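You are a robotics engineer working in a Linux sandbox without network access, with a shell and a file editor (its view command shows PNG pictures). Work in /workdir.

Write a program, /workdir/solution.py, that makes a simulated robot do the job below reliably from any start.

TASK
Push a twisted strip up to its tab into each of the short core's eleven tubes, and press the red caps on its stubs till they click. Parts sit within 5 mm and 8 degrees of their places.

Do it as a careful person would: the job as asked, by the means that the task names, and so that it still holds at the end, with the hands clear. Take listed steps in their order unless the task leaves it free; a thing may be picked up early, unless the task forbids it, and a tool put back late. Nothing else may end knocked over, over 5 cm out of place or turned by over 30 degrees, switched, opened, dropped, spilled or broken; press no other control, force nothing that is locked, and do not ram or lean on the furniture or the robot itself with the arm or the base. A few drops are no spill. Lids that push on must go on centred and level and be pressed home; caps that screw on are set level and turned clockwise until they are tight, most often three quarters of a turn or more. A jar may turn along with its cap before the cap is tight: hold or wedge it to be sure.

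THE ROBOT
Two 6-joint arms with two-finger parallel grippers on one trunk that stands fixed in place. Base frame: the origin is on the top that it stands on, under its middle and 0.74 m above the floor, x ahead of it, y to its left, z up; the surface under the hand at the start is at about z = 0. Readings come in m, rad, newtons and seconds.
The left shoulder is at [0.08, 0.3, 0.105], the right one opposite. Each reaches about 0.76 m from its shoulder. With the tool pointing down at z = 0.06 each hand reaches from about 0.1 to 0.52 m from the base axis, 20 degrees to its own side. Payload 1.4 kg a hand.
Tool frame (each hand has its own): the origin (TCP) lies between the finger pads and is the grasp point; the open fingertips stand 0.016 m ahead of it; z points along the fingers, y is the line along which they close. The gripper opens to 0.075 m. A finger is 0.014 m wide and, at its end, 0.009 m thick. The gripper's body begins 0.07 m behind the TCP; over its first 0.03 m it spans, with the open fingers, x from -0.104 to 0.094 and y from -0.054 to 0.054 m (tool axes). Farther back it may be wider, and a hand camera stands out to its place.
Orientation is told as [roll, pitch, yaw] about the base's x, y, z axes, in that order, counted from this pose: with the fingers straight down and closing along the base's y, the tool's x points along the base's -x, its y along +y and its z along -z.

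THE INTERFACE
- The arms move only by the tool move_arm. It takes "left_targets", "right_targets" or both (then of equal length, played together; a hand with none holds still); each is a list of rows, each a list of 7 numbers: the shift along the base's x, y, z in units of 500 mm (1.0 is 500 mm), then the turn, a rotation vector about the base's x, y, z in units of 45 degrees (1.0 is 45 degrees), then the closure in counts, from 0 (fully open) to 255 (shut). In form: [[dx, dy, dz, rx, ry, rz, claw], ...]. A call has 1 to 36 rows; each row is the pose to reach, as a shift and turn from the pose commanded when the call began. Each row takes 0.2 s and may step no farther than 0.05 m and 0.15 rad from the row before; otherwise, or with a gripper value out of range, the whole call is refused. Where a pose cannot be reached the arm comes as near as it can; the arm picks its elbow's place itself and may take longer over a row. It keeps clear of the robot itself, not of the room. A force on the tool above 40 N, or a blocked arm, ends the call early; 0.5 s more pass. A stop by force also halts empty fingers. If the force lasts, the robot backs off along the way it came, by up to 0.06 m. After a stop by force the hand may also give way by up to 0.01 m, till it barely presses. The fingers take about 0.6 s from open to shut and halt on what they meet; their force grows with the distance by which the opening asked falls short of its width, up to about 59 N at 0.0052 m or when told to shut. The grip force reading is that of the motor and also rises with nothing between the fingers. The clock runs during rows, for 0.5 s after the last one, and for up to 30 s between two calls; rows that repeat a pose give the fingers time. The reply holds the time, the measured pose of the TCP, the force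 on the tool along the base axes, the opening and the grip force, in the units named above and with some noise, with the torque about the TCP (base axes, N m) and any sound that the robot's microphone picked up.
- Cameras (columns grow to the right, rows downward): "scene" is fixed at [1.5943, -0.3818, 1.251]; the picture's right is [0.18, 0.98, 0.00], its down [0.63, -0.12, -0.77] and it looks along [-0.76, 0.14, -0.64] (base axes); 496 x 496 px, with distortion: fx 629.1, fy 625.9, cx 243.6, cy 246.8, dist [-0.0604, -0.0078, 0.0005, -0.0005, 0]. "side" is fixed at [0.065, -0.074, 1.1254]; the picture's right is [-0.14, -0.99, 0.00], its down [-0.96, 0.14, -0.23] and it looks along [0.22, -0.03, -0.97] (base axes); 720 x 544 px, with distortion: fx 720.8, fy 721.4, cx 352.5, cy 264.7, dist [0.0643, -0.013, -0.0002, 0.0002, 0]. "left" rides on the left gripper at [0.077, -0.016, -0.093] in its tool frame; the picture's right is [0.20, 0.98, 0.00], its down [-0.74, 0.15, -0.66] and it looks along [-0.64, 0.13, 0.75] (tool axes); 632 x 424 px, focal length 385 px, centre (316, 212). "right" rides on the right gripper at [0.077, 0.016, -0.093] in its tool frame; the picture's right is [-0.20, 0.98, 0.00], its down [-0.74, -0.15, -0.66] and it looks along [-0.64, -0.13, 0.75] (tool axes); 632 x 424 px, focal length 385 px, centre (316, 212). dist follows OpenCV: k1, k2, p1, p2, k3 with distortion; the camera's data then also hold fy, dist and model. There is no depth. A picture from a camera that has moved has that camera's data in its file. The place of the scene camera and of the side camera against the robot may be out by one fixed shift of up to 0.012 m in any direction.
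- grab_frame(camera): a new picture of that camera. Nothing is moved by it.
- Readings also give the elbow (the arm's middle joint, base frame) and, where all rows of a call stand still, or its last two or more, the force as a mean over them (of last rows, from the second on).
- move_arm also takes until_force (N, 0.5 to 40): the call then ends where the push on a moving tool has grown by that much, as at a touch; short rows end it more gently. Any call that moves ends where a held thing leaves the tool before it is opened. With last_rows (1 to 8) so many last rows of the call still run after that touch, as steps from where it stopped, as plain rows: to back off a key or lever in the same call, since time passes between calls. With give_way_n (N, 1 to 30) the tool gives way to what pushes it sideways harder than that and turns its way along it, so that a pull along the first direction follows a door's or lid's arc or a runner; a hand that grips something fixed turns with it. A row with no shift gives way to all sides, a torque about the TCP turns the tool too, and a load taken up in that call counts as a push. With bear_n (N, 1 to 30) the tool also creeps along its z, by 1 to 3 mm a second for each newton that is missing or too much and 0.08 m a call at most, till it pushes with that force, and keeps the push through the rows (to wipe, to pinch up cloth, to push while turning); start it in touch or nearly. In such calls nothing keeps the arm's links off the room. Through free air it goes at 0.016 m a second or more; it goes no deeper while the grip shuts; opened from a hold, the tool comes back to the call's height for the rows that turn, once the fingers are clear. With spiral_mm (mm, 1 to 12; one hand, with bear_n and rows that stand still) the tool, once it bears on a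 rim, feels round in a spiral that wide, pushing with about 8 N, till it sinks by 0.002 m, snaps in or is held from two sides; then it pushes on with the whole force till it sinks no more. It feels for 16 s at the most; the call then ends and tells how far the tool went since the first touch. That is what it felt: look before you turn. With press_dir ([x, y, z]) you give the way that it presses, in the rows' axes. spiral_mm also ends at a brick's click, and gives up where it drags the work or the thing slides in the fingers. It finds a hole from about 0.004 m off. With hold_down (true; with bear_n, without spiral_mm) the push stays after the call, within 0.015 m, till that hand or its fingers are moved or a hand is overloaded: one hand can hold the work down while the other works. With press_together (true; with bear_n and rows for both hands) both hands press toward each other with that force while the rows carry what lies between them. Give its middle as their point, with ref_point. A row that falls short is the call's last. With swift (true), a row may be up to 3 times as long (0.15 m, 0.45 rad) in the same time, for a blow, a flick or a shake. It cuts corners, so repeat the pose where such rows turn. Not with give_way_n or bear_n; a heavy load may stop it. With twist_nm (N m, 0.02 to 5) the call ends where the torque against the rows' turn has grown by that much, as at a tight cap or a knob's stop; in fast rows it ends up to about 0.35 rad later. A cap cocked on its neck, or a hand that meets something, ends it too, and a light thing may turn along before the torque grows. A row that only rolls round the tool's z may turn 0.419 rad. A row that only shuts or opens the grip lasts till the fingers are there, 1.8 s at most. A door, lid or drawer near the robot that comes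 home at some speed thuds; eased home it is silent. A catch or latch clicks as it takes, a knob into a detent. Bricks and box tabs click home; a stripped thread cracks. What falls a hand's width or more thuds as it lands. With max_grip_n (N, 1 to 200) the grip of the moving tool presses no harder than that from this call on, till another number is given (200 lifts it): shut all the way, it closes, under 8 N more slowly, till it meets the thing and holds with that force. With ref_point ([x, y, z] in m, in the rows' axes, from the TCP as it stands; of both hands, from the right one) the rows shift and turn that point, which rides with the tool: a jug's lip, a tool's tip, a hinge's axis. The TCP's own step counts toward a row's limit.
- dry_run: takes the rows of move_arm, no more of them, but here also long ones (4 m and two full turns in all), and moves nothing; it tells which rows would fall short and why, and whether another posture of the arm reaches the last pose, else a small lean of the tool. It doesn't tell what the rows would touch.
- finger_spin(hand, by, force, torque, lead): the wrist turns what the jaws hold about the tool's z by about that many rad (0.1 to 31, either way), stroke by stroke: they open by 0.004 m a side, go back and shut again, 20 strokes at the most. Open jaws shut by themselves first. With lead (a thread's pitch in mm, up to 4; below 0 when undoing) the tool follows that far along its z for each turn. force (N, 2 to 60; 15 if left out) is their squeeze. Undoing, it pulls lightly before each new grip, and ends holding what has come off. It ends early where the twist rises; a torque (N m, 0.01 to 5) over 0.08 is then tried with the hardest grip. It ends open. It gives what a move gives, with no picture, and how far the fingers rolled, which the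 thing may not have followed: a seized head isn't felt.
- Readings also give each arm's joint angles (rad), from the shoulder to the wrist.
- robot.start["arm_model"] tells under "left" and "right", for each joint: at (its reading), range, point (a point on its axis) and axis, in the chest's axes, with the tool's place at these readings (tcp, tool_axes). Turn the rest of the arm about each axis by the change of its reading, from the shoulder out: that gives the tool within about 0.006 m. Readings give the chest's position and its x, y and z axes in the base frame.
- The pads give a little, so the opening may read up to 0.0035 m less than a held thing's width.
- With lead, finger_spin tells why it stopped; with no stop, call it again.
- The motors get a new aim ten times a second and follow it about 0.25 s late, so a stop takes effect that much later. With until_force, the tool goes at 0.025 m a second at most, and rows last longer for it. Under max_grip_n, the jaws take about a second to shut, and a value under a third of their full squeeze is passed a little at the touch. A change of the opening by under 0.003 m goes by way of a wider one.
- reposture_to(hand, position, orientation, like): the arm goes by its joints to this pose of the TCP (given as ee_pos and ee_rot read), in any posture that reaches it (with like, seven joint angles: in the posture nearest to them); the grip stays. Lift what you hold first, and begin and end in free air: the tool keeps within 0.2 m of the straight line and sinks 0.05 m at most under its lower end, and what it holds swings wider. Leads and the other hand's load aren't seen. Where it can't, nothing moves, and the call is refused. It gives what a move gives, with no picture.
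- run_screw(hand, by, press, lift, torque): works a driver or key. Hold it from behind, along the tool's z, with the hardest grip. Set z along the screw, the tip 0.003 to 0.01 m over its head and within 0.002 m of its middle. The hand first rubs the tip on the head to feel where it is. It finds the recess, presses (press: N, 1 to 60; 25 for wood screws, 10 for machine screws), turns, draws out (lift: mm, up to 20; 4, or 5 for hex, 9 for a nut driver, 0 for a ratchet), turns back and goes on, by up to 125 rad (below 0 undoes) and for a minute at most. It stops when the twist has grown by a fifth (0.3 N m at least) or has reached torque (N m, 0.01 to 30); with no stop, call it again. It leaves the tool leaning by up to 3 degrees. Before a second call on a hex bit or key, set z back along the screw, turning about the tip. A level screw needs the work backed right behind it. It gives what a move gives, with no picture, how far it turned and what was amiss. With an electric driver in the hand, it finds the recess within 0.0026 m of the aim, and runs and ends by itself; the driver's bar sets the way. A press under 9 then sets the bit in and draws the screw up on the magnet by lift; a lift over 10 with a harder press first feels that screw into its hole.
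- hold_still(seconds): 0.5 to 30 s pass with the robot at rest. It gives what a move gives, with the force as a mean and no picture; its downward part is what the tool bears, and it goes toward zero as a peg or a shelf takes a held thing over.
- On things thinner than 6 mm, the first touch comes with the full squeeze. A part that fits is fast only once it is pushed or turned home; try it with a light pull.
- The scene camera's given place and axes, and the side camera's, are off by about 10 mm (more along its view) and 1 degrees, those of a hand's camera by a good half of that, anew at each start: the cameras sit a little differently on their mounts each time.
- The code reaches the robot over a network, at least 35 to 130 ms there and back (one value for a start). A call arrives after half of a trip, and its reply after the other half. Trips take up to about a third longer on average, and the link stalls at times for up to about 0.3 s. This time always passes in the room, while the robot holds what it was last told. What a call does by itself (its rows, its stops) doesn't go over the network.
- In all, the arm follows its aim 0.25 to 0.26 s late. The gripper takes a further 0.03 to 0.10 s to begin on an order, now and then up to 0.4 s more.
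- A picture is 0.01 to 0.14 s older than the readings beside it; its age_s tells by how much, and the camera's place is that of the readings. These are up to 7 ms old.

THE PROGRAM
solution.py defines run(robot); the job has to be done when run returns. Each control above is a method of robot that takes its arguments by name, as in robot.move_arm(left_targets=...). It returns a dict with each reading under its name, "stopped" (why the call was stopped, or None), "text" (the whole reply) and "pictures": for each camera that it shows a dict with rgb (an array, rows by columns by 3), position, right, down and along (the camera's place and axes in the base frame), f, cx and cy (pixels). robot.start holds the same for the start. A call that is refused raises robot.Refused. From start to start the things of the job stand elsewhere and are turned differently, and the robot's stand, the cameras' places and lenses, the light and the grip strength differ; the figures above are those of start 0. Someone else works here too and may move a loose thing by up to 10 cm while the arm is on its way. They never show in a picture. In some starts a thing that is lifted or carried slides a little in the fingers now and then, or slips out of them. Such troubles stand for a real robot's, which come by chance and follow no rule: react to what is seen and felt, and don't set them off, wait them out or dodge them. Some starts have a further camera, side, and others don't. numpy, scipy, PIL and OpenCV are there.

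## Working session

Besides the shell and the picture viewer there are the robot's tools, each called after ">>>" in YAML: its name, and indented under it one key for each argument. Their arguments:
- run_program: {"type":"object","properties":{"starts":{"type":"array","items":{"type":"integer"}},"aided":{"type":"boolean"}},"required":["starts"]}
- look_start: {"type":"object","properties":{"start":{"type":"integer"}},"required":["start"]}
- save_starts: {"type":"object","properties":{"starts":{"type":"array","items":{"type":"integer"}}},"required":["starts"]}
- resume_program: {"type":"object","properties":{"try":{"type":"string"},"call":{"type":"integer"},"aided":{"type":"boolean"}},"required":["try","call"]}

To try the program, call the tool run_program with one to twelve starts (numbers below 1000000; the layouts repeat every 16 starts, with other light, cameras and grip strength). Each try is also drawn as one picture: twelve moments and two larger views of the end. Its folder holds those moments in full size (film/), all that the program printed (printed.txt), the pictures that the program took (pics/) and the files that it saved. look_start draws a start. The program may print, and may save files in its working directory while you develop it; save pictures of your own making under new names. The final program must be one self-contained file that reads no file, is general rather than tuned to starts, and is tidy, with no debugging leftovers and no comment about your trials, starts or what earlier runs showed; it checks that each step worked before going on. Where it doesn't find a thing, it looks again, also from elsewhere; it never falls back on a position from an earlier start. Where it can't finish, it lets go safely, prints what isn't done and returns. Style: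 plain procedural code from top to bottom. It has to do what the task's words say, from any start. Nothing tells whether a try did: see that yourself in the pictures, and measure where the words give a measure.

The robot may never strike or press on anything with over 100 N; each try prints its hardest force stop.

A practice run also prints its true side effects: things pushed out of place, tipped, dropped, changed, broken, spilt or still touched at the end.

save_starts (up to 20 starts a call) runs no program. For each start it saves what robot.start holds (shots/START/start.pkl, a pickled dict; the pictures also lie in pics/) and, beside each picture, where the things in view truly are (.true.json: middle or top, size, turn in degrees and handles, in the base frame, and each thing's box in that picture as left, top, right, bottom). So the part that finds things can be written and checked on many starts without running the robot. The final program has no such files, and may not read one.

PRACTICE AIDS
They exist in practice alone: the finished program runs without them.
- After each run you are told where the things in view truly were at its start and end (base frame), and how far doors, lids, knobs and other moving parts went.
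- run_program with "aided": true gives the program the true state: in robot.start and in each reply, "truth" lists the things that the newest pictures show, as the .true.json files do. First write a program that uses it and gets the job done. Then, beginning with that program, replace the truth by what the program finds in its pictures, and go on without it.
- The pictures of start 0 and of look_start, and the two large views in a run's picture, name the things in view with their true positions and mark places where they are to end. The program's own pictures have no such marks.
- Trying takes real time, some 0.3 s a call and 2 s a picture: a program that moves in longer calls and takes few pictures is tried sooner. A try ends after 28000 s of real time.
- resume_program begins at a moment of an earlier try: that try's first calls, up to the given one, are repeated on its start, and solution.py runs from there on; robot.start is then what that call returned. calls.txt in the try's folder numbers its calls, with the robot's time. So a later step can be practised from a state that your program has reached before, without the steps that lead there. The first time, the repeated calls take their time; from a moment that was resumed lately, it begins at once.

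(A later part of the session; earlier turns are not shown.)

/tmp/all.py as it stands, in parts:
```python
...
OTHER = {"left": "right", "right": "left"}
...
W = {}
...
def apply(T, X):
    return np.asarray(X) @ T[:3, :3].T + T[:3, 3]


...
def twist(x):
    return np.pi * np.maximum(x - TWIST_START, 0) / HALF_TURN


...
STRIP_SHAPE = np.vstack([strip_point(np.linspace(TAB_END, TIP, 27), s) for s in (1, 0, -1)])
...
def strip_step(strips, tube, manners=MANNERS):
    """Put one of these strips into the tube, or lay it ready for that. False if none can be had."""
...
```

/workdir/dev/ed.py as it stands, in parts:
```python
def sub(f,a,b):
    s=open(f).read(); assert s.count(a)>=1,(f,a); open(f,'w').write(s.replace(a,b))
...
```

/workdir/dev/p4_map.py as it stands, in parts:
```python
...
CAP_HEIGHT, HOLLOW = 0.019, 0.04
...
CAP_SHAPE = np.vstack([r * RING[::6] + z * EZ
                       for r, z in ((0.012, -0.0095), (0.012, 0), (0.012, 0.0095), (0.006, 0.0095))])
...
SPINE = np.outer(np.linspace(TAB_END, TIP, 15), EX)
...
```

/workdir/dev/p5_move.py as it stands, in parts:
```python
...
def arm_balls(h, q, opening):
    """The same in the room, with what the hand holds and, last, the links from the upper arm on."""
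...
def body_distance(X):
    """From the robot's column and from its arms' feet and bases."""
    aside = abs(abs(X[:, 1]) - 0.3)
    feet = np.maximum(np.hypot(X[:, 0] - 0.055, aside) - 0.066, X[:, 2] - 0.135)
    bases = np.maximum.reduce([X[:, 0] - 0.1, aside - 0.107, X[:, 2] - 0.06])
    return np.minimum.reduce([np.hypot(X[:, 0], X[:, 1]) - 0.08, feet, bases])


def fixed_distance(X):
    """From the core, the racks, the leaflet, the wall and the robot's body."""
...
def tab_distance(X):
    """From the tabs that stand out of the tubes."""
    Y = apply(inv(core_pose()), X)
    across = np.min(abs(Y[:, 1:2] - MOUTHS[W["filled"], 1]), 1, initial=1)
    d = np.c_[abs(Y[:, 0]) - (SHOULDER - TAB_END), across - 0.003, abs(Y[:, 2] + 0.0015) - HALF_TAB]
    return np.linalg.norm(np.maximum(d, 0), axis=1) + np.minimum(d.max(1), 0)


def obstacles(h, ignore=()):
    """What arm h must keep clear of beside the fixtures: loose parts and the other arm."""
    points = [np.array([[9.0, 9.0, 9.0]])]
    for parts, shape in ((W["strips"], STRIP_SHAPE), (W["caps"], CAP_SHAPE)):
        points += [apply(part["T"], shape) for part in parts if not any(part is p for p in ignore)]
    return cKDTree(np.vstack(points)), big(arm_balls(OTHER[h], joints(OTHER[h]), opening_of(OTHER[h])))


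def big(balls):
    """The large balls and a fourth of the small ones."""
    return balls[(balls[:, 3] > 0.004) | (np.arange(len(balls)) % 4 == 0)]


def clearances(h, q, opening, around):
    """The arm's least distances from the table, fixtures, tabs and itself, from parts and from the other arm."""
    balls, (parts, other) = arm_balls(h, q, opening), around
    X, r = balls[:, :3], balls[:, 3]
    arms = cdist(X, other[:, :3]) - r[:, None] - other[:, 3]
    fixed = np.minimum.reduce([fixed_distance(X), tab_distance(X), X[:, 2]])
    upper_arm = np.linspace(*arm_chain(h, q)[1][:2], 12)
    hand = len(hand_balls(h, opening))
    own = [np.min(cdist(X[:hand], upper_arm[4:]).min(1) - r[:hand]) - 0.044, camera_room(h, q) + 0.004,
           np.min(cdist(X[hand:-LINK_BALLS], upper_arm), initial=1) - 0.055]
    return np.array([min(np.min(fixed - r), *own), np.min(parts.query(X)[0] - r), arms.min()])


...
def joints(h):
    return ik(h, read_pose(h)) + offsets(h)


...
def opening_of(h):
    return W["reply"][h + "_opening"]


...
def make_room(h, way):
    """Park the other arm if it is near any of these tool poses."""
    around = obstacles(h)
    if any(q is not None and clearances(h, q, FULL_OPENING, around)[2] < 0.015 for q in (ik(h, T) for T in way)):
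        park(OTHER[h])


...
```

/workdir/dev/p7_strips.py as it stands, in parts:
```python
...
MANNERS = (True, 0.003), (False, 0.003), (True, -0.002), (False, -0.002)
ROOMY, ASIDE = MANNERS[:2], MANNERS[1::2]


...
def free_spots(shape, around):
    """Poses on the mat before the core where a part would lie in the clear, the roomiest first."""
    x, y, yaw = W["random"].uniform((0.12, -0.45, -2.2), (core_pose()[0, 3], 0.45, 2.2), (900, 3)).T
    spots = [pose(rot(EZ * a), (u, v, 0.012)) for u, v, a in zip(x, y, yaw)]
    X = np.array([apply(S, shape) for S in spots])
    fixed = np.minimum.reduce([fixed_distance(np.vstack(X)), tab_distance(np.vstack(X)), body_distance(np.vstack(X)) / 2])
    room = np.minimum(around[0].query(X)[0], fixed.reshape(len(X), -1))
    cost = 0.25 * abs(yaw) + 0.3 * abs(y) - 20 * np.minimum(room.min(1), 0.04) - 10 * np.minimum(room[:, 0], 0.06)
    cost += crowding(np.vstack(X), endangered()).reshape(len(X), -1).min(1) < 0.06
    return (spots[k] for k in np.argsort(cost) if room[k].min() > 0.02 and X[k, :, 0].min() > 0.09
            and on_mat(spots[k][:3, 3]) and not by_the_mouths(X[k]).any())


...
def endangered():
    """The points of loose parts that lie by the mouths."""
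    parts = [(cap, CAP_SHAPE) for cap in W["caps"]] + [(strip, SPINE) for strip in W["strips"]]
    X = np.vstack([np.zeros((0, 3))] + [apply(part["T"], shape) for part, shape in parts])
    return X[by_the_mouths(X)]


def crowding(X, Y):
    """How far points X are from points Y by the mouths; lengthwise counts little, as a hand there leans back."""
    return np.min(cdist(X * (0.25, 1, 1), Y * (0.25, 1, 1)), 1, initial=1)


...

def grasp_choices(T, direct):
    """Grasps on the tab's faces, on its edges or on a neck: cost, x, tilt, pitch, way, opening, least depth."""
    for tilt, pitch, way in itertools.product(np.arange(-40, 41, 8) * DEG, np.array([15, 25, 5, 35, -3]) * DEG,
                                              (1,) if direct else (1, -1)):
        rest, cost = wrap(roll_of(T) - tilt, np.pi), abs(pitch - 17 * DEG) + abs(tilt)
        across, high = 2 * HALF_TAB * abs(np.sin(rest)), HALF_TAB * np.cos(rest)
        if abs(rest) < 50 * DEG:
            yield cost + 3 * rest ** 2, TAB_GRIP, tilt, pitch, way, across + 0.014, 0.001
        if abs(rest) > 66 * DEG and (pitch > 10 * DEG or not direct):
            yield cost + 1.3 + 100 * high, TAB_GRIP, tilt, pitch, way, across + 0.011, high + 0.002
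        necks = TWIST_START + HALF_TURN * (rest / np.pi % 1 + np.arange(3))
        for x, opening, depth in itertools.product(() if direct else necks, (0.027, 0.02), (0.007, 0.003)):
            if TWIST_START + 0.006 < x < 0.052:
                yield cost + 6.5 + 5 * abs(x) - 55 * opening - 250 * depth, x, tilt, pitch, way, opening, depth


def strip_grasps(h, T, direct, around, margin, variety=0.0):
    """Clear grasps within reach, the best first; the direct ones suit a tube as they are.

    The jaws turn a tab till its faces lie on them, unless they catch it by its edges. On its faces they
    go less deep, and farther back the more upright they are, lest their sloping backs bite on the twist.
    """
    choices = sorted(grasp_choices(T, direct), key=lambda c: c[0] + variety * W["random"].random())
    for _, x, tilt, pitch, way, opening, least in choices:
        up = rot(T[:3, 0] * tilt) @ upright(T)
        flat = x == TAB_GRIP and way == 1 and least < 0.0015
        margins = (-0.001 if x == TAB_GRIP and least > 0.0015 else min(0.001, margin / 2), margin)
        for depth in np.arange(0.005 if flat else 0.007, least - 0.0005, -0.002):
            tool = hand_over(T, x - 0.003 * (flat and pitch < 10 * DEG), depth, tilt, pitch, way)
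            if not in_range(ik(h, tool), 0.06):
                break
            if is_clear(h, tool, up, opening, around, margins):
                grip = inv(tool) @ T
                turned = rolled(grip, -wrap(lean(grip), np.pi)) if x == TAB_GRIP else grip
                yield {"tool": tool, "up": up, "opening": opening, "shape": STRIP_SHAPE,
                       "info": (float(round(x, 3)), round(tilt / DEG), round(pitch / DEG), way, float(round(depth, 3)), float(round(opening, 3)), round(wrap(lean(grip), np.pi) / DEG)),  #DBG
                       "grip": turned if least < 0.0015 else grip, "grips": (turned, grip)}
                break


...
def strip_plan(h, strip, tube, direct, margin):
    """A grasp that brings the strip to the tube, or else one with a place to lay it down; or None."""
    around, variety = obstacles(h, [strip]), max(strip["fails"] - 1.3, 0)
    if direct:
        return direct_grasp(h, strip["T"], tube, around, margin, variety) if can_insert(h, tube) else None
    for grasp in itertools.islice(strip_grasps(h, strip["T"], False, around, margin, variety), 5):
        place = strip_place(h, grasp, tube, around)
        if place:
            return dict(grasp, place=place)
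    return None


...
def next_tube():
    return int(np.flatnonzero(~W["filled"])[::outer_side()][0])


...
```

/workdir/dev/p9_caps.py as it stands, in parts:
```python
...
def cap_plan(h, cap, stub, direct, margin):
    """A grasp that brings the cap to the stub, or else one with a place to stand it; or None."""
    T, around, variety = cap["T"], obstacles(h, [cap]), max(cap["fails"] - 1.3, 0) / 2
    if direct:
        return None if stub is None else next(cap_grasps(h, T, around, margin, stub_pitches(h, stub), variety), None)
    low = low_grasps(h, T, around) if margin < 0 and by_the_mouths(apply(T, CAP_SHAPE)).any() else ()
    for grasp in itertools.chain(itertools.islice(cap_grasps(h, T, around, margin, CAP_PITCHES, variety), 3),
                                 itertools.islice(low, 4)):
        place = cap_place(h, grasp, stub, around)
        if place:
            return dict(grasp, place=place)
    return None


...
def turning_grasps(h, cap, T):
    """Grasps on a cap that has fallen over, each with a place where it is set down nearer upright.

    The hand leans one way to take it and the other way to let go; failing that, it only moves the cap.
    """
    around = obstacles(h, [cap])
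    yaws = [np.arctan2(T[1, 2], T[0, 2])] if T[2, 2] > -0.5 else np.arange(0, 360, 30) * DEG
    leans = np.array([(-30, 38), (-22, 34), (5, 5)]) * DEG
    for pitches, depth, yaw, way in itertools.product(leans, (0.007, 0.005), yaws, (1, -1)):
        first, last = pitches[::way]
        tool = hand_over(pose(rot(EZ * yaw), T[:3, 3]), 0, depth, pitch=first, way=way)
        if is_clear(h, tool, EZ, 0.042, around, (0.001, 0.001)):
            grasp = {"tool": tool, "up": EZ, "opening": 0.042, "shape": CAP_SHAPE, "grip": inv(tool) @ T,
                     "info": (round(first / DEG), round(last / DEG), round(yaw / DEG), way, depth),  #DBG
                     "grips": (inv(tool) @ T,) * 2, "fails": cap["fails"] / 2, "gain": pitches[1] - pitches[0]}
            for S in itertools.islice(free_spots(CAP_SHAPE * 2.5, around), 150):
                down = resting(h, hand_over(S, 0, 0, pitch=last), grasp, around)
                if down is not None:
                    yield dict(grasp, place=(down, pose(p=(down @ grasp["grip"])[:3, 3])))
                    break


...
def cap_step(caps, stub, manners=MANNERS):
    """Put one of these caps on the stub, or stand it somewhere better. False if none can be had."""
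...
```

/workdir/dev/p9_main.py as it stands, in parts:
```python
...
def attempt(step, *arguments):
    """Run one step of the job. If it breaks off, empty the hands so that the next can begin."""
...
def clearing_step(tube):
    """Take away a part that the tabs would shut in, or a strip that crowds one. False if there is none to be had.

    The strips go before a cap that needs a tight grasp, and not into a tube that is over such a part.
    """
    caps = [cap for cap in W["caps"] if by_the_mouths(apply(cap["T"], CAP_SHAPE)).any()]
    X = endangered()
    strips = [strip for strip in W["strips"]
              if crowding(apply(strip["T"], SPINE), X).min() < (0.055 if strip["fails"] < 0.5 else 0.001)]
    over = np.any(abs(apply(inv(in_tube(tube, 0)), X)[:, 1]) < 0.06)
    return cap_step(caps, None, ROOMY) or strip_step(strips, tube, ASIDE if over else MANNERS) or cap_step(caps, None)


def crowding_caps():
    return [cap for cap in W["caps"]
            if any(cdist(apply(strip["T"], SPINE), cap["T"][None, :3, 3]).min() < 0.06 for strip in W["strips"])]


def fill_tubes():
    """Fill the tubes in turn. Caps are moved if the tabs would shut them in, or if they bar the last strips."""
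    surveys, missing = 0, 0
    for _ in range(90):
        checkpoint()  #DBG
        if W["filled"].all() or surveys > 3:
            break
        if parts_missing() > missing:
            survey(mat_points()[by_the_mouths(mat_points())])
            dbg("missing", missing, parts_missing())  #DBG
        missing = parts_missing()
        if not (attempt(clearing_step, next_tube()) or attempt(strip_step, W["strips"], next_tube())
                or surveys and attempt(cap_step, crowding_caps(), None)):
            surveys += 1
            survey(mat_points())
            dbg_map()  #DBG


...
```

```bash
cd /workdir/dev; cat p8_insert.py
```

```text
# ---------------------------------------------------------------- pushing strips in

def watch(h, subject, middle, way):
    """Bring the other hand's camera to where it sees some points and the core, clear of h's way."""
    eye, marks = OTHER[h], apply(core_pose(), core_marks())
    X, weights = np.vstack([subject, marks]), np.r_[np.full(len(subject), 45 / len(subject)), np.ones(len(marks))]
    for farthest, widest, highest in ((0.36, 155, 55), (0.36, 165, 65), (0.42, 175, 65), (0.42, 175, 65)):
        eyes = eyes_round(middle, (0.17, farthest), (100 * SIDE[eye], widest * SIDE[eye]), (20, highest), 150)
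        penalties = 1.3 * np.linalg.norm(eyes - middle, axis=1) + np.maximum(0.55 - unit(eyes - middle)[:, 2], 0) / 2
        same_place = np.linalg.norm(eyes - (tool_pose(eye) @ mount(eye))[:3, 3], axis=1) < 0.04
        penalties += grazing(eyes, middle) + 0.2 * same_place
        if go_to_see(eye, X, eyes, weights, penalties, way):
            return True
    return False


def watch_strip(h, tube):
    subject = np.vstack([apply(tool_pose(h) @ W["held"][h]["grip"], SPINE[2:]),
                         apply(in_tube(tube, 0), STRIP_SHAPE[4::27])])
    way = [inserting(h, tube, short) for short in (0.015, 0.07, READY)]
    way = [T for T in way if ik(h, T) is not None] + [tool_pose(h)]
    return watch(h, subject, apply(in_tube(tube, 0.04), (SHOULDER, 0, 0)), way)


def inserting(h, tube, short):
    """The tool's pose that holds its strip on the tube's axis, this far short of home."""
    return holding(rolled(in_tube(tube, short), W["held"][h]["roll"]), W["held"][h]["grip"])


def metal_within(view, T):
    X = apply(T, STRIP_FACE)
    uv = project(view, X[~in_core(X)])
    return np.sum((sample(view["pure"], uv) - 0.5) * sample(view["free"], uv))


def fit_about(view, prior, pivot, moves, spreads, more=()):
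    """Fit a strip that may have moved about a pivot, from the best of some moves (mm, degrees).

    Returns the share of its outline that the picture bears out, and its pose.
    """
    def moved(d):
        return nudge(pivot, d) @ inv(pivot) @ prior

    units = np.r_[[0.001] * 3, [DEG] * 3]
    J = slopes(lambda d: gap(prior, moved(d)), np.zeros(6))
    cov = J @ np.diag((spreads * units) ** 2) @ J.T
    guesses = sorted((moved(d * units) for d in itertools.product(*moves)), key=lambda T: -metal_within(view, T))
    fits = [fit_outline([view], T, measure_strip, cov, (7, 5, 4, 3, 2, 1.5), prior)[0] for T in [*more, *guesses[:4]]]
    T = max(fits, key=lambda T: strip_support(view, T)[0])
    support, possible = strip_support(view, T)
    return support / max(possible, 100), T


def measure_grip(h):
    """Measure the held strip against the core with the other hand's camera. False if that fails.

    As a rule it can only have slid and pitched between the pads; failing that, it is sought farther off.
    """
    view, held, tool = look(OTHER[h]), W["held"][h], tool_pose(h)
    sight_core(view)
    prior = tool @ held["taken"]
    pinch = rolled(prior, -lean(held["taken"])) @ pose(p=TAB_GRIP * EX)
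    moves = (0, -5, 5), (0,), (0, -4, 4), (0,), range(-36, 37, 3), (0,)
    share, T = fit_about(view, prior, pinch, moves, (4, 1.5, 4, 5, 8, 1.2), [tool @ held["grip"]])
    if share < 0.47:
        rolls = 0, -wrap(lean(held["taken"]), np.pi) / DEG
        moves = (-4, 2, 8), (0,), range(-10, 21, 5), rolls, range(-36, 37, 4), (0, -8, 8)
        wide = fit_about(view, prior, pinch, moves, (6, 2, 10, 15, 12, 5))
        dbg("wide", share, wide[0])  #DBG
        if wide[0] > max(0.45, share + 0.08):
            (share, T), held["taken"] = wide, inv(tool) @ wide[1]
    dbg("grip", W["dbg"][0][0], share, 1, gap(pinch, T @ inv(prior) @ pinch) * SC, (view["T"] - T)[:3, 3], show=(view, [T]))  #DBG
    if share > 0.36:
        held["grip"] = inv(tool) @ T
    return share > 0.36


def strip_offsets(h, tube):
    """How far the held strip is short of home, and how far its tab's end and its tip are off the tube's axis."""
    T = inv(in_tube(tube, 0)) @ tool_pose(h) @ W["held"][h]["grip"]
    return -T[0, 3], *np.linalg.norm(apply(T, SPINE[[0, -1]])[:, 1:], axis=1)


def edge_gap(tool, opening):
    """How far the tool can go along the tubes before its fingers' sloping backs meet the core's edge."""
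    back = np.array([(-0.006, 0.003, FINGER_TIP), (-0.097, 0.029, -0.058)]) + opening / 2 * EY
    backs = [apply(inv(core_pose()) @ tool, back * (1, side, 1)) for side in (1, -1)]
    return -max(np.interp(CORE_TOP - TUBE_Z, back[:, 2], back[:, 0]) for back in backs)


def slide(h, tube, short, step, **options):
    """Move the held strip onto the tube's axis, this far short of home. True unless it stopped well short."""
    goal = inserting(h, tube, short)
    q = ik(h, goal)
    if not in_range(q) or clearances(h, q, 0.002, obstacles(h))[2] < 0:
        return False
    return not move(h, goal, step, **options) or np.linalg.norm((tool_pose(h) - goal)[:3, 3]) < 0.008


def line_up(h, tube):
    """Hold the strip just before the mouth and in line with it, as the other camera sees it. True if so."""
    for _ in range(5):
        if not holds(h) or not (measure_grip(h) or watch_strip(h, tube) and measure_grip(h)):
            return False
        off = max(strip_offsets(h, tube)[1:])
        dbg("off", *np.array(strip_offsets(h, tube)) * 1000)  #DBG
        if not slide(h, tube, READY, 0.01):
            return False
        settle(h, inserting(h, tube, READY))
        if off < 0.004:
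            return True
    return False


def push_in(h, tube):
    """Push the held strip in till the fingers near the core's edge. Returns what is left to go."""
    slide(h, tube, max(0.005 - edge_gap(inserting(h, tube, 0), opening_of(h)), 0.012), 0.005, until_force=14)
    dbg("in", 5 - edge_gap(inserting(h, tube, 0), opening_of(h)) * 1000, strip_offsets(h, tube)[0] * 1000, opening_of(h), W["reply"][h + "_wrist_force"])  #DBG
    return strip_offsets(h, tube)[0]


def lean_back(h, tube, short):
    """Lean the hand back about the tab, which turns in the pinch as the tube keeps its strip level."""
    held = W["held"][h]
    pinch = pose(p=apply(held["grip"], TAB_GRIP * EX))
    turn = 20 * DEG - np.arctan2(held["grip"][2, 0], -held["grip"][0, 0])
    grips = [pinch @ pose(rot(EY * angle)) @ inv(pinch) @ held["grip"] for angle in (turn + 2 * DEG, turn)]
    tools = [holding(rolled(in_tube(tube, short), held["roll"]), G) for G in grips]
    if turn < 3 * DEG or not is_roomy(h, tools[0], 0):
        return False
    make_room(h, tools)
    move(h, tools[0], 0.015, contact=True)
    held["grip"] = grips[1]
    dbg("lean", turn / DEG, gap(tools[0], tool_pose(h)) * SC, opening_of(h), W["reply"][h + "_wrist_force"])  #DBG
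    return not move(h, tools[1])


def start_strip(h, tube):
    """Guide the held strip into the tube as far as the fingers let it. Returns what is left to go, or None."""
    held = W["held"][h]
    held["roll"] = hand_roll(h, tube, held["grip"]) or 0.0
    dbg("roll", held["roll"] / DEG)  #DBG
    if not (travel(h, ik(h, shifted(inserting(h, tube, READY + 0.005), 0.03 * EZ)))
            and slide(h, tube, READY + 0.005, 0.015) and watch_strip(h, tube)):
        return None
    for _ in range(4):
        if not line_up(h, tube):
            return None
        held["taken"] = held["grip"]
        slide(h, tube, READY - 0.04, 0.005, until_force=12)
        seen = holds(h) and measure_grip(h)
        short, _, tip_off = strip_offsets(h, tube)
        dbg("enter", seen, *np.array(strip_offsets(h, tube)) * 1000, W["reply"][h + "_wrist_force"])  #DBG
        if seen and short < READY - 0.028 and tip_off < 0.005:
            short = push_in(h, tube)
            if holds(h) and 0.028 < short < 0.06 and lean_back(h, tube, short):
                short = push_in(h, tube)
            if holds(h) and short < 0.036:
                return short
        if not holds(h) or move(h, shifted(tool_pose(h), (short - READY - 0.002) * core_pose()[:3, 0]), 0.008):
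            return None
    return None


def square_tab(h, tube, short, roll, bias, back):
    """Take a tab by its end, turn it upright but for a bias, push it home and let go. True if it was there.

    A tab that lies flat is first tipped up by one finger that comes down beside its middle.
    The fingers take hold farther back by `back`, so as to stay clear of the core.
    """
    tool = squaring_pose(h, tube, short + back, bias)
    entry = shifted(tool, (back, -0.006 * np.sign(roll), -0.003)) if abs(roll) > 30 * DEG else tool
    above = shifted(entry, 0.03 * EZ)
    if not hop(h, above, 0.022):
        return False
    settle(h, above, 0.001)
    play(h, line(h, above, entry, 0.006) + line(h, entry, tool, 0.006))
    settle(h, tool)
    set_jaws(h, 0)
    there = holds(h)
    dbg("tab held", there, opening_of(h), gap(tool, tool_pose(h)) * SC)  #DBG
    if there and opening_of(h) < 0.006:
        push_home(h, tool, squaring_pose(h, tube, back - 0.004, bias))
    dbg("squared", holds(h), W["reply"][h + "_wrist_force"], gap(squaring_pose(h, tube, 0, bias), tool_pose(h)) * SC)  #DBG
    step_off(h)
    return there


def push_home(h, start, home):
    """Push a held tab home, raising and lowering it, since the strip's edges catch on the mouth's rim."""
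    start, end = shifted(start, 0.002 * EZ), shifted(home, 0.002 * EZ)
    rocking = [ik(h, shifted(home, z * EZ)) for z in (0.004, 0.0045, 0.002, 0, -0.0015)]
    play(h, [ik(h, start)] + line(h, start, end, 0.004) + rocking, contact=True)


def step_off(h):
    """Open the fingers round a tab and rise clear of it."""
    W["held"][h] = None
    set_jaws(h, opening_of(h) + 0.013, contact=True)
    up = unit(np.cross(core_pose()[:3, 0], tool_pose(h)[:3, 1]))
    move(h, shifted(tool_pose(h), 0.032 * up - 0.004 * EX), 0.012)


def hop(h, T, opening):
    """Go to a pose over the tabs; straight there if it is near. True on arrival."""
    d = gap(tool_pose(h), T)
    if np.linalg.norm(d[:3]) < 0.09 and np.linalg.norm(d[3:]) < 1.3 and in_range(ik(h, T)):
        return not move(h, T, 0.03, rest=1, opening=opening)
    return travel(h, ik(h, T), opening)


def check_tab(h, tube):
    """Look at a tube aslant. Returns how far its strip is short of home, its roll, and whether that is sure."""
    found = [(0.0, 0.02, 0.0)]
    for yaw in np.array([-38, 26, -50]) * DEG * SIDE[h]:
        if hop(h, checking_pose(tube, yaw), 0.06):
            view = look(h)
            sighted = sight_core(view)
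            T, share = find_tab(view, tube)
            dbg("tab", sighted, share, gap(in_tube(tube, 0), T) * SC, true_tab(tube), show=(view, [(T, measure_tab)]))  #DBG
            found.append((share * (1 if sighted else 0.5), -gap(in_tube(tube, 0), T)[0], roll_of(T)))
            if found[-1][0] > 0.7:
                break
    share, short, roll = max(found)
    return short, roll, share > 0.66


def seat(h, tube, short, roll):
    """Bring a strip that lies in its tube home, with its tab upright, and note how it is seen to end."""
    W["filled"][tube] = True
    make_room(h, seating_way(h, tube))
    bias, misses = 0.0, 0
    for back in (0.003, 0.004, 0.006, 0.001, 0.003, 0.005, 0.007, 0.002):
        there = square_tab(h, tube, max(short, 0), roll, bias, 0.0 if misses else back)
        short, roll, sure = check_tab(h, tube)
        W["seated"][tube] = sure and short < 0.0025 and abs(roll) < 4.5 * DEG
        misses = 0 if there else misses + 1
        if W["seated"][tube]:
            return
        if misses > 1 or not sure and find_hanging(h, tube) is not None:
            W["filled"][tube] = False
            return
        if misses and not sure:
            short, roll = 0.0, 0.0
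        bias = np.clip(bias - 0.6 * roll, -0.17, 0.17) if sure and abs(roll) < 20 * DEG else 0.0


def find_hanging(h, tube):
    """Look at a tube from the side. Returns the pose of a strip that hangs far out of it, or None."""
    mouth = in_tube(tube, 0) @ pose(p=SHOULDER * EX)
    X = np.vstack([apply(in_tube(tube, 0.12), SPINE)] * 2 + [apply(core_pose(), core_marks())])
    side = -outer_side()
    if not go_to_see(h, X, eyes_round(apply(mouth, -0.04 * EX), (0.17, 0.26), (100 * side, 170 * side), (40, 75), 120)):
        return None
    view = look(h)
    sight_core(view)
    moves = range(-60, 36, 5), (0,), (-3,), range(0, 180, 15), (0, -4, -8, -13, -19), (0,)
    share, T = fit_about(view, in_tube(tube, 0.06), mouth, moves, (40, 2, 3, 90, 10, 4))
    dbg("hanging", share, gap(in_tube(tube, 0), T) * SC, show=(view, [T]))  #DBG
    return T if share > 0.45 and gap(T, in_tube(tube, 0))[0] > 0.03 else None


def draw_out(h, tube):
    """Take a strip that hangs far out of a tube by its tab and draw it out. True if the hand has it."""
    T = find_hanging(h, tube)
    if T is None:
        return False
    W["strips"][:] = [strip for strip in W["strips"] if overlap(strip["T"], T) < 0.3]
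    out = (gap(T, in_tube(tube, 0))[0] - READY) * core_pose()[:3, 0] + 0.005 * EZ
    grasp = direct_grasp(h, T, tube, obstacles(h), 0.001)
    if grasp is None or not in_range(ik(h, shifted(grasp["tool"], out))):
        return False
    return pick(h, dict(grasp, fails=0, out=out), 0.0)


def fill_tube(h, tube):
    """Put the held strip into a tube; if it is left hanging out, draw it out and begin anew."""
    for _ in range(3):
        short = start_strip(h, tube)
        T, kept = tool_pose(h) @ W["held"][h]["grip"], short is None and holds(h)
        if kept:
            give_up_strip(h)
        else:
            step_off(h)
        short, roll, there = check_tab(h, tube) if short is None else (short, roll_of(T), True)
        if there:
            seat(h, tube, short, roll)
        if W["filled"][tube] or kept:
            return
        if not draw_out(h, tube):
            return search_near(T[:3, 3])
    give_up_strip(h)


def parts_missing():
    strips, caps = len(W["strips"]) + W["filled"].sum(), len(W["caps"]) + sum(W["capped"])
    return max(TUBES - strips, 0) + max(len(STUBS) - caps, 0)


def take(h, part, parts, shape, grasp, plan, manners):
    """Look closely at a part, plan anew and pick it up. Returns the grasp, or None."""
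    part["fails"] += 1
    close_up(h, part, shape * 1.05, grasp["tool"])
    if not part["support"]:
        forget(parts, part)
        if parts_missing():
            search_near(part["T"][:3, 3])
        return None
    aside_first = int(part["fails"]) % 3 == 0
    plans = (plan(h, part, *manner) for manner in sorted(manners, key=lambda m: (-m[1], m[0] == aside_first)))
    grasp = next(filter(None, plans), None) if part["whole"] else None
    dbg("plan", part.get("lift"), grasp and grasp["info"], grasp and "place" in grasp)  #DBG
    if grasp is None or not pick(h, grasp, part["lift"]):
        return None
    grasp["fails"] = part["fails"] - 1 + 0.3
    forget(parts, part)
    return grasp


def give_up_hold(h, parts, place_for):
    """After a step has failed: lay down what is still held, or look for what has gone."""
    dbg("give up", holds(h), tool_pose(h)[:3, 3])  #DBG
    held = W["held"][h]
    held["fails"] += 1
    for _ in range(3):
        set_jaws(h, 0)
        place = place_for(held, obstacles(h)) if holds(h) else None
        if place and lay_down(h, place, parts):
            return
    where = (tool_pose(h) @ held["grip"])[:3, 3]
    if holds(h):
        move(h, shifted(tool_pose(h), (0.012 - where[2]) * EZ), 0.01, until_force=10)
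    let_go(h)
    search_near(where)


def give_up_strip(h):
    give_up_hold(h, W["strips"], lambda held, around: strip_place(h, held, TUBES // 2, around))


def strip_step(strips, tube, manners=MANNERS):
    """Put one of these strips into the tube, or lay it ready for that. False if none can be had."""
    job = choose_strip(strips, tube, manners)
    if job is None:
        return False
    strip, h, grasp = job
    dbg("chose", tube, h, strip["T"][:3, 3], heading(strip["T"]) / DEG, roll_of(strip["T"]) / DEG, "place" in grasp)  #DBG
    grasp = take(h, strip, W["strips"], STRIP_SHAPE, grasp, lambda h, s, *how: strip_plan(h, s, tube, *how), manners)
    if grasp and "place" not in grasp:
        fill_tube(h, tube)
    elif grasp and not lay_down(h, grasp["place"], W["strips"]):
        give_up_strip(h)
    return True
```

```bash
cd /workdir/dev; cat p4_map.py p6_find.py; grep -n "CAP_SHAPE =\|STRIP_SHAPE =\|SPINE =\|CAP_RADIUS\b.*=\|TAB_END.*=" p*.py | head
```

```text
# ---------------------------------------------------------------- caps
# A cap's frame lies in its middle, with z up.

CAP_HEIGHT, HOLLOW = 0.019, 0.04
RING = np.c_[np.cos(np.arange(72) * 5 * DEG), np.sin(np.arange(72) * 5 * DEG), np.zeros(72)]
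CAP_RIMS = np.vstack([r * RING + z * EZ for r, z in ((0.012, -0.0095), (0.012, 0.0083), (0.0108, 0.0095))])
CAP_SHAPE = np.vstack([r * RING[::6] + z * EZ
                       for r, z in ((0.012, -0.0095), (0.012, 0), (0.012, 0.0095), (0.006, 0.0095))])


def measure_cap(view, T, reach):
    hull = cv2.convexHull(project(view, CAP_RIMS, T).astype(np.float32), returnPoints=False)[:, 0]
    starts, sides = CAP_RIMS[hull], CAP_RIMS[np.roll(hull, 1)] - CAP_RIMS[hull]
    lengths = np.linalg.norm(sides, axis=1)
    way = np.arange(0, lengths.sum(), 0.0015)
    k = np.searchsorted(np.cumsum(lengths), way)
    X = starts[k] + unit(sides[k]) * (way - (np.cumsum(lengths) - lengths)[k])[:, None]
    uv, n = edge_normals(view, T, X, unit(sides[k]), unit(X))
    mirroring = (X[:, 2] > 0.009) & (0 < unit(apply(inv(T), view["T"][:3, 3]))[2] < 0.45)
    use = (sample(view["free"], uv - 5 * n) > 0.99) & ~mirroring
    miss, strength = find_edges(-view["redness"], uv[use], n[use], reach)
    return X[use], n[use], miss, np.clip((strength - 2) / 8, 0, 1)


def sight_stub(view, stub):
    """Set a close view's pose by a stub's chamfers and flanks."""
    T = core_pose() @ pose(p=(*STUBS[stub], -TUBE_Z))
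    eye = unit(apply(inv(T), view["T"][:3, 3]) * (1, 1, 0))
    near, side = RING[RING @ eye > -0.2], np.cross(EZ, eye)
    flanks = [s * 0.0093 * side + z * EZ for s in (1, -1) for z in np.linspace(0.072, 0.083, 12)]
    X = np.vstack([0.0125 * near + 0.0707 * EZ, 0.0083 * near + 0.0852 * EZ, flanks])
    along = np.vstack([np.cross(EZ, near)] * 2 + [np.tile(EZ, (len(flanks), 1))])
    uv, n = edge_normals(view, T, X, along, X)
    clear = view["free"] * (1 - cv2.dilate((view["red"] > 0.1).astype(np.uint8), np.ones((7, 7))))
    shifts = np.array(list(itertools.product(np.arange(-14, 14.1, 0.5), repeat=2)))
    spots = uv + shifts[:, None]
    inner, middle, outer = (sample(view["grey"], spots + s * n) for s in (-2, 0, 2))
    signal = np.where(along[:, 2] > 0, abs(inner - outer) / 2, middle - np.maximum(inner, outer))
    score = np.mean(np.sqrt(np.clip(signal, 0, 16)) * sample(clear, spots), 1)
    best = np.argmax(score * np.exp(-0.5 * np.sum(shifts ** 2, 1) / 15 ** 2))
    depth = apply(inv(view["T"]) @ T, X)[:, 2].mean()
    if score[best] > 1:
        view["T"] = nudge(view["T"], np.r_[-shifts[best] * depth / view["f"], 0, 0, 0, 0])
    W["dbg"] = shifts[best], np.sort(score[np.linalg.norm(shifts - shifts[best], axis=1) > 4])[-1], score[best]  #DBG


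def fit_cap(views, T, shift, rise, turn=0.7):
    cov = np.diag(np.array([shift, shift, rise, turn * DEG, 0.7 * DEG, 0.01 * DEG]) ** 2)
    T, _, agree = fit_outline(views, T, measure_cap, cov, (12, 9, 7, 5, 4, 3, 2, 2))
    return T, agree


def fit_lying_cap(view, spot):
    guesses = (pose(rot(EZ * yaw) @ rot(EY * 90 * DEG), spot + 0.0025 * EZ) for yaw in np.arange(0, 180, 30) * DEG)
    return max((fit_cap([view], T, 0.005, 0.005, 15) for T in guesses), key=lambda fit: fit[1])


def unevenness(view, T):
    """How much the shade varies over a cap's top, beyond a slope. The closed end is even, the hollow one is not."""
    disc = np.vstack([r * RING[::3] for r in (0.002, 0.005, 0.008)])
    shade = np.log(sample(view["rgb"][..., 0], project(view, disc + EZ * CAP_HEIGHT / 2, T)) + 10)
    plane = np.c_[disc[:, :2], np.ones(len(disc))]
    return np.std(shade - plane @ np.linalg.lstsq(plane, shade, rcond=None)[0])


def red_spots(view):
    """Where red patches of a cap's size lie, on the mat or loose on the core.

    A long patch gives two spots if two caps side by side fit it.
    """
    _, labels, stats, middles = cv2.connectedComponentsWithStats((view["red"] > 0.15).astype(np.uint8))
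    eye, spots = view["T"][:3, 3], []
    for k in np.flatnonzero(np.bincount(labels[view["red"] > 0.3]) > 15):
        spot = on_plane(view, middles[k], CORE_TOP + CAP_HEIGHT / 2)
        if in_core(spot[None])[0]:
            loose = np.linalg.norm(apply(inv(core_pose()), spot)[:2] - STUBS, axis=1).min() > 0.02
        else:
            spot = on_plane(view, middles[k], CAP_HEIGHT / 2)
            loose = on_mat(spot)
        area = stats[k, 4] * (apply(inv(view["T"]), spot)[2] / view["f"]) ** 2
        if not loose or not 0.00015 < area < 0.002:
            continue
        X = unit(on_plane(view, np.argwhere(labels == k)[:, ::-1], spot[2]) - eye) * np.linalg.norm(spot - eye)
        way = np.linalg.svd(X - X.mean(0), full_matrices=False)[2][0]
        length = np.ptp(X @ way)
        pair = on_plane(view, project(view, spot + np.outer((-0.5, 0.5), way) * (length - 0.026)), spot[2])
        if length > 0.036 and min(fit_cap([view], pose(p=p), 0.005, 0.005)[1] for p in pair) > 0.45:
            spots += list(pair)
        elif area < 0.0012:
            spots.append(spot)
    return spots


# ---------------------------------------------------------------- the map of loose parts

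SPINE = np.outer(np.linspace(TAB_END, TIP, 15), EX)


def in_sight(view, X):
    """The share of these points that a view shows."""
    ahead = apply(inv(view["T"]), X)[:, 2] > 0.03
    return np.mean((sample(view["free"], project(view, X)) > 0.99) & ahead)


def hidden_from(eye, X):
    """Which points lie behind fixtures or tabs."""
    steps = np.vstack(X[:, None] + unit(eye - X)[:, None] * np.arange(0.015, 0.12, 0.015)[:, None])
    return np.minimum(fixed_distance(steps), tab_distance(steps) - 0.003).reshape(len(X), -1).min(1) < 0


def overlap(A, B):
    """The share of strip A that lies along strip B."""
    X = apply(inv(B) @ A, SPINE)
    return np.mean((np.hypot(X[:, 1], X[:, 2]) < 0.008) & (abs(X[:, 0]) < TIP + 0.005))


def same_strip(view, A, B):
    flat = [pose(T[:3, :3], on_plane(view, project(view, T[:3, 3]), 0.01)) for T in (A, B)]
    return max(overlap(A, B), overlap(*flat)) > 0.3 and abs(A[:3, 0] @ B[:3, 0]) > 0.95


def grounded(view, T, heights):
    """A part set down on what must bear it, given the heights at which it may seem to float.

    Half of the least is put down to its distance from the eye, half to the arm, which will err alike.
    """
    height = min(heights, key=abs)
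    height = height if abs(height) < 0.008 else 0.0
    ray = (T - view["T"])[:3, 3]
    return {"T": shifted(T, -height / 2 * (EZ + ray / min(ray[2], -0.05))), "lift": height / 2, "fails": 0}


def strip_sighting(view, guess, rough):
    """A strip near the guess as this view shows it, or None."""
    support, T, _ = fit_strip([view], guess, rough)
    possible = strip_support(view, T)[1]
    heights = apply(T, SPINE)[:, 2]
    if support < max(110, 0.5 * possible) or not -0.005 < heights.min() < 0.05 or not on_mat(T[:3, 3]):
        return None
    whole = in_sight(view, apply(T, SPINE * 1.06)) == 1
    X, (x, y, _) = apply(T, STRIP_SHAPE), apply(inv(core_pose()), T[:3, 3])
    floats = [np.minimum(fixed_distance(X), X[:, 2]).min()]
    if abs(x) < 0.015 and 0.2 < abs(y) < 0.4 and T[:3, 0] @ core_pose()[:3, 0] > 0.99:
        floats = [T[2, 3] - RACKED_Z] + floats * int(T[2, 3] > 0.036)
    return dict(grounded(view, T, floats), support=support, whole=whole and support > 0.62 * possible)


def merge(view, parts, found, shape, same, telling=lambda T: True):
    """Bring a list of parts up to date with a view's sightings; what it should show and doesn't is dropped."""
    rest, kept = list(parts), []
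    for seen in found:
        twins = sorted((p for p in rest if same(p["T"], seen["T"])), key=lambda p: -p["fails"])
        rest = [p for p in rest if not any(p is t for t in twins)]
        if twins and (seen["whole"] or not twins[0]["whole"] and seen["support"] > twins[0]["support"]):
            twins[0].update(seen, fails=twins[0]["fails"])
        kept.append(twins[0] if twins else seen)
    parts[:] = kept + [p for p in rest if in_sight(view, apply(p["T"], shape)) < 0.9 or not telling(p["T"])
                       or hidden_from(view["T"][:3, 3], apply(p["T"], shape)).mean() > 0.2]


def map_strips(view):
    found, skip = [], np.zeros(view["grey"].shape, np.uint8)

    def consider(guess, rough):
        seen = strip_sighting(view, guess, rough)
        twins = [s for s in found if seen and same_strip(view, seen["T"], s["T"])]
        if seen and all(seen["support"] > s["support"] for s in twins):
            found[:] = [s for s in found if not any(s is t for t in twins)] + [seen]
            if seen["whole"]:
                draw_strip(view, seen["T"], skip)

    for known in W["strips"]:
        if in_sight(view, apply(known["T"], SPINE)) > 0.6:
            consider(known["T"], True)
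    for guess in strip_guesses(view, cv2.dilate(skip, np.ones((5, 5))) > 0):
        if not any(s["whole"] and same_strip(view, guess, s["T"]) for s in found):
            consider(guess, True)
    merge(view, W["strips"], found, SPINE, lambda A, B: same_strip(view, A, B),
          lambda T: strip_support(view, T)[1] > 190)


def map_caps(view):
    found = []
    for spot in red_spots(view):
        T, agree = fit_cap([view], pose(p=spot), 0.005, 0.005)
        whole = in_sight(view, apply(T, CAP_RIMS)) == 1 and unevenness(view, T) < HOLLOW
        whole = whole and (agree > 0.72 or agree > max(0.6, fit_lying_cap(view, spot)[1]))
        T = T if whole else pose(p=spot)
        X = apply(T, CAP_SHAPE)
        floats = [np.minimum(fixed_distance(X), X[:, 2]).min()]
        found.append(dict(grounded(view, T, floats), support=agree + 0.01, whole=whole))
    merge(view, W["caps"], found, CAP_SHAPE, lambda A, B: np.linalg.norm((A - B)[:2, 3]) < 0.017)


# ---------------------------------------------------------------- finding things

def core_marks():
    x0, x1, y0, y1, z = LABEL
    return np.vstack([MOUTHS, [(x, y, z) for x in (x0, x1) for y in (y0, y1)]])


def eyes_on_core(h, middle, distances):
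    return eyes_round(middle, distances, (105 * SIDE[h], 190 * SIDE[h]), (30, 65))


def grazing(eyes, point):
    """A penalty for eyes that would see the core's face nearly edge-on."""
    return 2 * np.maximum(0.42 + unit(eyes - point)[:, 0], 0)


def find_core(h, places):
    """Look at one likely place after another, following up each row of mouths, till the core is seen."""
    places = list(places)
    for _ in range(12):
        middle = places.pop(0)
        places.append(middle)
        eyes = eyes_on_core(h, middle, (0.27, 0.38))
        if go_to_see(h, middle + 1.25 * MOUTHS, eyes, penalties=grazing(eyes, middle)):
            view = look(h)
            if sight_core(view):
                return True
            row = row_of_mouths(view)[1]
            dbg("row", len(row))  #DBG
            if len(row) >= 4:
                places.insert(0, row.mean(0))
    return False


def calibrate(h):
    """Sight the core from the postures about which the calibration knows least."""
    def doubt(q):
        return np.linalg.slogdet(core_spread({"hand": h, "q": q - offsets(h), "T": fk(h, q) @ mount(h)}))[1]

    sightings = 0
    for _ in range(9):
        eyes = eyes_on_core(h, core_pose()[:3, 3], (0.16, 0.33))
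        penalties = grazing(eyes, core_pose()[:3, 3]) / 2
        options = list(itertools.islice(viewpoints(h, apply(core_pose(), core_marks()), None, eyes, penalties), 25))
        if options and travel(h, max(options, key=doubt), FULL_OPENING):
            view = look(h)
            sightings += sight_core(view)
        if sightings == 5:
            break
    return sightings >= 3


def mat_points():
    """A grid over the mat, where parts may lie."""
    grid = apply(core_pose(), [(x, y, 0.01 - TUBE_Z) for x in np.arange(-0.29, 0.18, 0.03)
                               for y in np.arange(-0.57, 0.58, 0.03)])
    return np.array([p for p in grid if on_mat(p) and p[0] > 0.08 and fixed_distance(p[None] + 0.03 * EZ)[0] > 0.005])


def look_round(h):
    view = look(h)
    map_strips(view)
    map_caps(view)
    return view


def scan(h, X, weights=None, distances=(0.27, 0.36), lowest=55):
    """Look down on some points and bring the map up to date."""
    eyes = eyes_round(np.average(X, 0, weights), distances, (0, 360), (lowest, 90))
    penalties = [np.average(hidden_from(eye, X), 0, weights) for eye in eyes]
    return look_round(h) if go_to_see(h, X, eyes, weights, penalties) else None


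def survey(X):
    """Scan points patch by patch, from left to right."""
    unseen = np.ones(len(X))
    for _ in range(14):
        if np.sum(unseen > 0.3) <= 0.02 * len(X):
            break
        edge = np.percentile(X[unseen > 0.3, 1], 96)
        patch = (unseen > 0.3) & (X[:, 1] > edge - 0.2)
        h = "left" if X[patch, 1].mean() > 0 else "right"
        view = scan(h, X[patch], unseen[patch])
        unseen[patch] *= 0.7
        if view is not None:
            framed = sample(cv2.erode(view["free"], np.ones((25, 25))), project(view, X)) > 0.99
            unseen[framed & ~hidden_from(view["T"][:3, 3], X)] = 0


def search_near(p, radius=0.17):
    X = mat_points()
    survey(X[np.linalg.norm((X - p)[:, :2], axis=1) < radius])
p3_strip.py:6:TIP, TAB_END, SHOULDER, TWIST_START, HALF_TURN = 0.071, -0.071, -0.049, -0.045, 0.040
p3_strip.py:46:STRIP_SHAPE = np.vstack([strip_point(np.linspace(TAB_END, TIP, 27), s) for s in (1, 0, -1)])
p4_map.py:9:CAP_SHAPE = np.vstack([r * RING[::6] + z * EZ
p4_map.py:98:SPINE = np.outer(np.linspace(TAB_END, TIP, 15), EX)
p7_strips.py:224:    return hand_over(in_tube(tube, 0) @ pose(rot(EZ * yaw), TAB_END * EX), -0.025, -0.045, pitch=12 * DEG)
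```

```bash
cd /workdir/dev; mkdir -p bak046; cp p*.py bak046/; cat ed.py; cat > /tmp/e1.py <<'EOF'
from ed import sub
sub("p5_move.py", '''def obstacles(h, ignore=()):
    """What arm h must keep clear of beside the fixtures: loose parts and the other arm."""
    points = [np.array([[9.0, 9.0, 9.0]])]
    for parts, shape in ((W["strips"], STRIP_SHAPE), (W["caps"], CAP_SHAPE)):
        points += [apply(part["T"], shape) for part in parts if not any(part is p for p in ignore)]
    return cKDTree(np.vstack(points)), big(arm_balls(OTHER[h], joints(OTHER[h]), opening_of(OTHER[h])))
''', '''def cap_distance(T, X):
    """From a cap, less a berth, since a finger that comes down on its rim shoots it away."""
    Y = X - T[:3, 3]
    out, up = np.hypot(Y[:, 0], Y[:, 1]) - CAP_RADIUS, Y[:, 2] - CAP_HEIGHT / 2
    return np.hypot(np.maximum(out, 0), np.maximum(up, 0)) + np.minimum(np.maximum(out, up), 0) - 0.005


def obstacles(h, ignore=None):
    """What arm h must keep clear of beside the fixtures: loose parts, as a gauge of distance, and the other arm."""
    strips, caps = ([part["T"] for part in W[kind] if part is not ignore] for kind in ("strips", "caps"))
    metal = cKDTree(np.vstack([(9.0, 9.0, 9.0)] + [apply(T, STRIP_SHAPE) for T in strips]))

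    def part_distance(X):
        return np.minimum.reduce([metal.query(X)[0]] + [cap_distance(T, X) for T in caps])

    return part_distance, big(arm_balls(OTHER[h], joints(OTHER[h]), opening_of(OTHER[h])))
''')
sub("p5_move.py", "balls, (parts, other) = arm_balls(h, q, opening), around", "balls, (part_distance, other) = arm_balls(h, q, opening), around")
sub("p5_move.py", "np.min(parts.query(X)[0] - r)", "np.min(part_distance(X) - r)")
sub("p5_move.py", "around)[2] < 0.015 for q in", "around)[2] < 0.03 for q in")
sub("p4_map.py", "CAP_HEIGHT, HOLLOW = 0.019, 0.04", "CAP_RADIUS, CAP_HEIGHT, HOLLOW = 0.012, 0.019, 0.04")
sub("p7_strips.py", '''    fixed = np.minimum.reduce([fixed_distance(np.vstack(X)), tab_distance(np.vstack(X)), body_distance(np.vstack(X)) / 2])
    room = np.minimum(around[0].query(X)[0], fixed.reshape(len(X), -1))
''', '''    Y = np.vstack(X)
    room = np.minimum.reduce([around[0](Y), fixed_distance(Y), tab_distance(Y), body_distance(Y) / 2]).reshape(900, -1)
''')
sub("p7_strips.py", "cost += crowding(np.vstack(X), endangered()).reshape(len(X), -1).min(1) < 0.06", "cost += crowding(Y, endangered()).reshape(900, -1).min(1) < 0.06")
sub("p7_strips.py", "obstacles(h, [strip])", "obstacles(h, strip)")
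sub("p9_caps.py", "T, around, variety = cap[\"T\"], obstacles(h, [cap])", "T, around, variety = cap[\"T\"], obstacles(h, cap)")
sub("p9_caps.py", "around = obstacles(h, [cap])", "around = obstacles(h, cap)")
sub("p7_strips.py", '''ROOMY, ASIDE = MANNERS[:2], MANNERS[1::2]
''', '''ROOMY, ASIDE, LAST_RESORT = MANNERS[:2], MANNERS[1::2], ((False, -0.006),)
''')
sub("p7_strips.py", '''def grasp_choices(T, direct):
''', '''def caps_beside(T):
    return [cap for cap in W["caps"] if cdist(apply(T, SPINE), cap["T"][None, :3, 3]).min() < 0.055]


def grasp_choices(T, direct, by_neck):
''')
sub("p7_strips.py", "itertools.product(() if direct else necks,", "itertools.product(necks if by_neck else (),")
sub("p7_strips.py", '''    go less deep, and farther back the more upright they are, lest their sloping backs bite on the twist.
    """
    choices = sorted(grasp_choices(T, direct), key''', '''    go less deep, and farther back the more upright they are, lest their sloping backs bite on the twist.
    A strip taken by a neck may swing round, so with a cap beside it that is the last resort.
    """
    by_neck = not direct and ((direct, margin) in LAST_RESORT or not caps_beside(T))
    choices = sorted(grasp_choices(T, direct, by_neck), key''')
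sub("p9_main.py", '''    return cap_step(caps, None, ROOMY) or strip_step(strips, tube, ASIDE if over else MANNERS) or cap_step(caps, None)


def crowding_caps():
    return [cap for cap in W["caps"]
            if any(cdist(apply(strip["T"], SPINE), cap["T"][None, :3, 3]).min() < 0.06 for strip in W["strips"])]
''', '''    return (cap_step(caps, None, ROOMY) or strip_step(strips, tube, ASIDE if over else MANNERS)
            or cap_step(caps, None) or strip_step(strips, tube, LAST_RESORT))


def freeing_step(tube):
    """With no strip to be had otherwise: take away a cap beside one, or else the strip as best can be."""
    caps = [cap for strip in W["strips"] for cap in caps_beside(strip["T"])]
    return cap_step(caps, None) or strip_step(W["strips"], tube, LAST_RESORT)
''')
sub("p9_main.py", "or surveys and attempt(cap_step, crowding_caps(), None)):", "or surveys and attempt(freeing_step, next_tube())):")
EOF
PYTHONPATH=.:$PYTHONPATH python /tmp/e1.py; grep -n "obstacles(h, \|\.query" p*.py fake2.py harness.py 2>/dev/null; cat fake2.py
```

```text
def sub(f,a,b):
    s=open(f).read(); assert s.count(a)>=1,(f,a); open(f,'w').write(s.replace(a,b))
def between(f,a,b,new):
    s=open(f).read(); i=s.index(a); j=s.index(b,i) if b else len(s); open(f,'w').write(s[:i]+new+s[j:])
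p5_move.py:67:def obstacles(h, ignore=None):
p5_move.py:73:        return np.minimum.reduce([metal.query(X)[0]] + [cap_distance(T, X) for T in caps])
p7_strips.py:287:    around, variety = obstacles(h, strip), max(strip["fails"] - 1.3, 0)
p9_caps.py:72:    T, around, variety = cap["T"], obstacles(h, cap), max(cap["fails"] - 1.3, 0) / 2
p9_caps.py:130:    around = obstacles(h, cap)
"""Blind stand-in: runs fill_tubes' choices with perfect picks."""
import sys; sys.argv,args=sys.argv[:1],sys.argv[1:]
exec(open('/workdir/dev/fake.py').read().split("if __name__")[0])
class R:
    n=0
    def dry_run(s,**k): R.n+=1; return {'text':''}
out=[]
def take(h,part,parts,shape,g,plan,manners):
    forget(parts,part); cap=parts is W['caps']
    if 'place' in g:
        T=g['place'][1]
        if not cap: r=roll_of(T); T=rolled(T,np.sign(r+1e-9)*max(abs(r),48*DEG)-r); T[2,3]=0.009
        parts.append(dict(T=T,whole=True,fails=part['fails']+0.3,support=200))
        out.append(h[0]+(f'cap{g["info"][:2]}' if cap else (('e' if abs(g['info'][-1])>55 else 's') if g['info'][0]==TAB_GRIP else 'n')+('-' if g['info'][3]<0 else '')))
    else: W['filled'][next_tube()]=True; out.append(h[0].upper()+('e' if abs(g['info'][-1])>55 else ''))
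    if by_the_mouths(apply(part['T'],shape)).any(): out[-1]+='^'+str(apply(inv(core_pose()),apply(part['T'],SPINE[[0,-1]] if not cap else shape[:1]))[:,:2].round(2).tolist())
S.take=take; S.survey=lambda X:out.append('survey'); S.checkpoint=lambda:None; S.dbg=lambda *a,**k:None
for s in map(int,args):
    setup(s); W.update(robot=R(),capped=[False,False]); t=time.time(); out.clear(); R.n=0
    for h in HANDS: put(h,REST)
    fill_tubes()
    print(s,W['cal'][24:26],' '.join(out),'|',round(time.time()-t),'s',R.n,[(x['T'][:3,3],round(heading(x['T'])/DEG),round(roll_of(x['T'])/DEG)) for x in W['strips']],flush=True)
```

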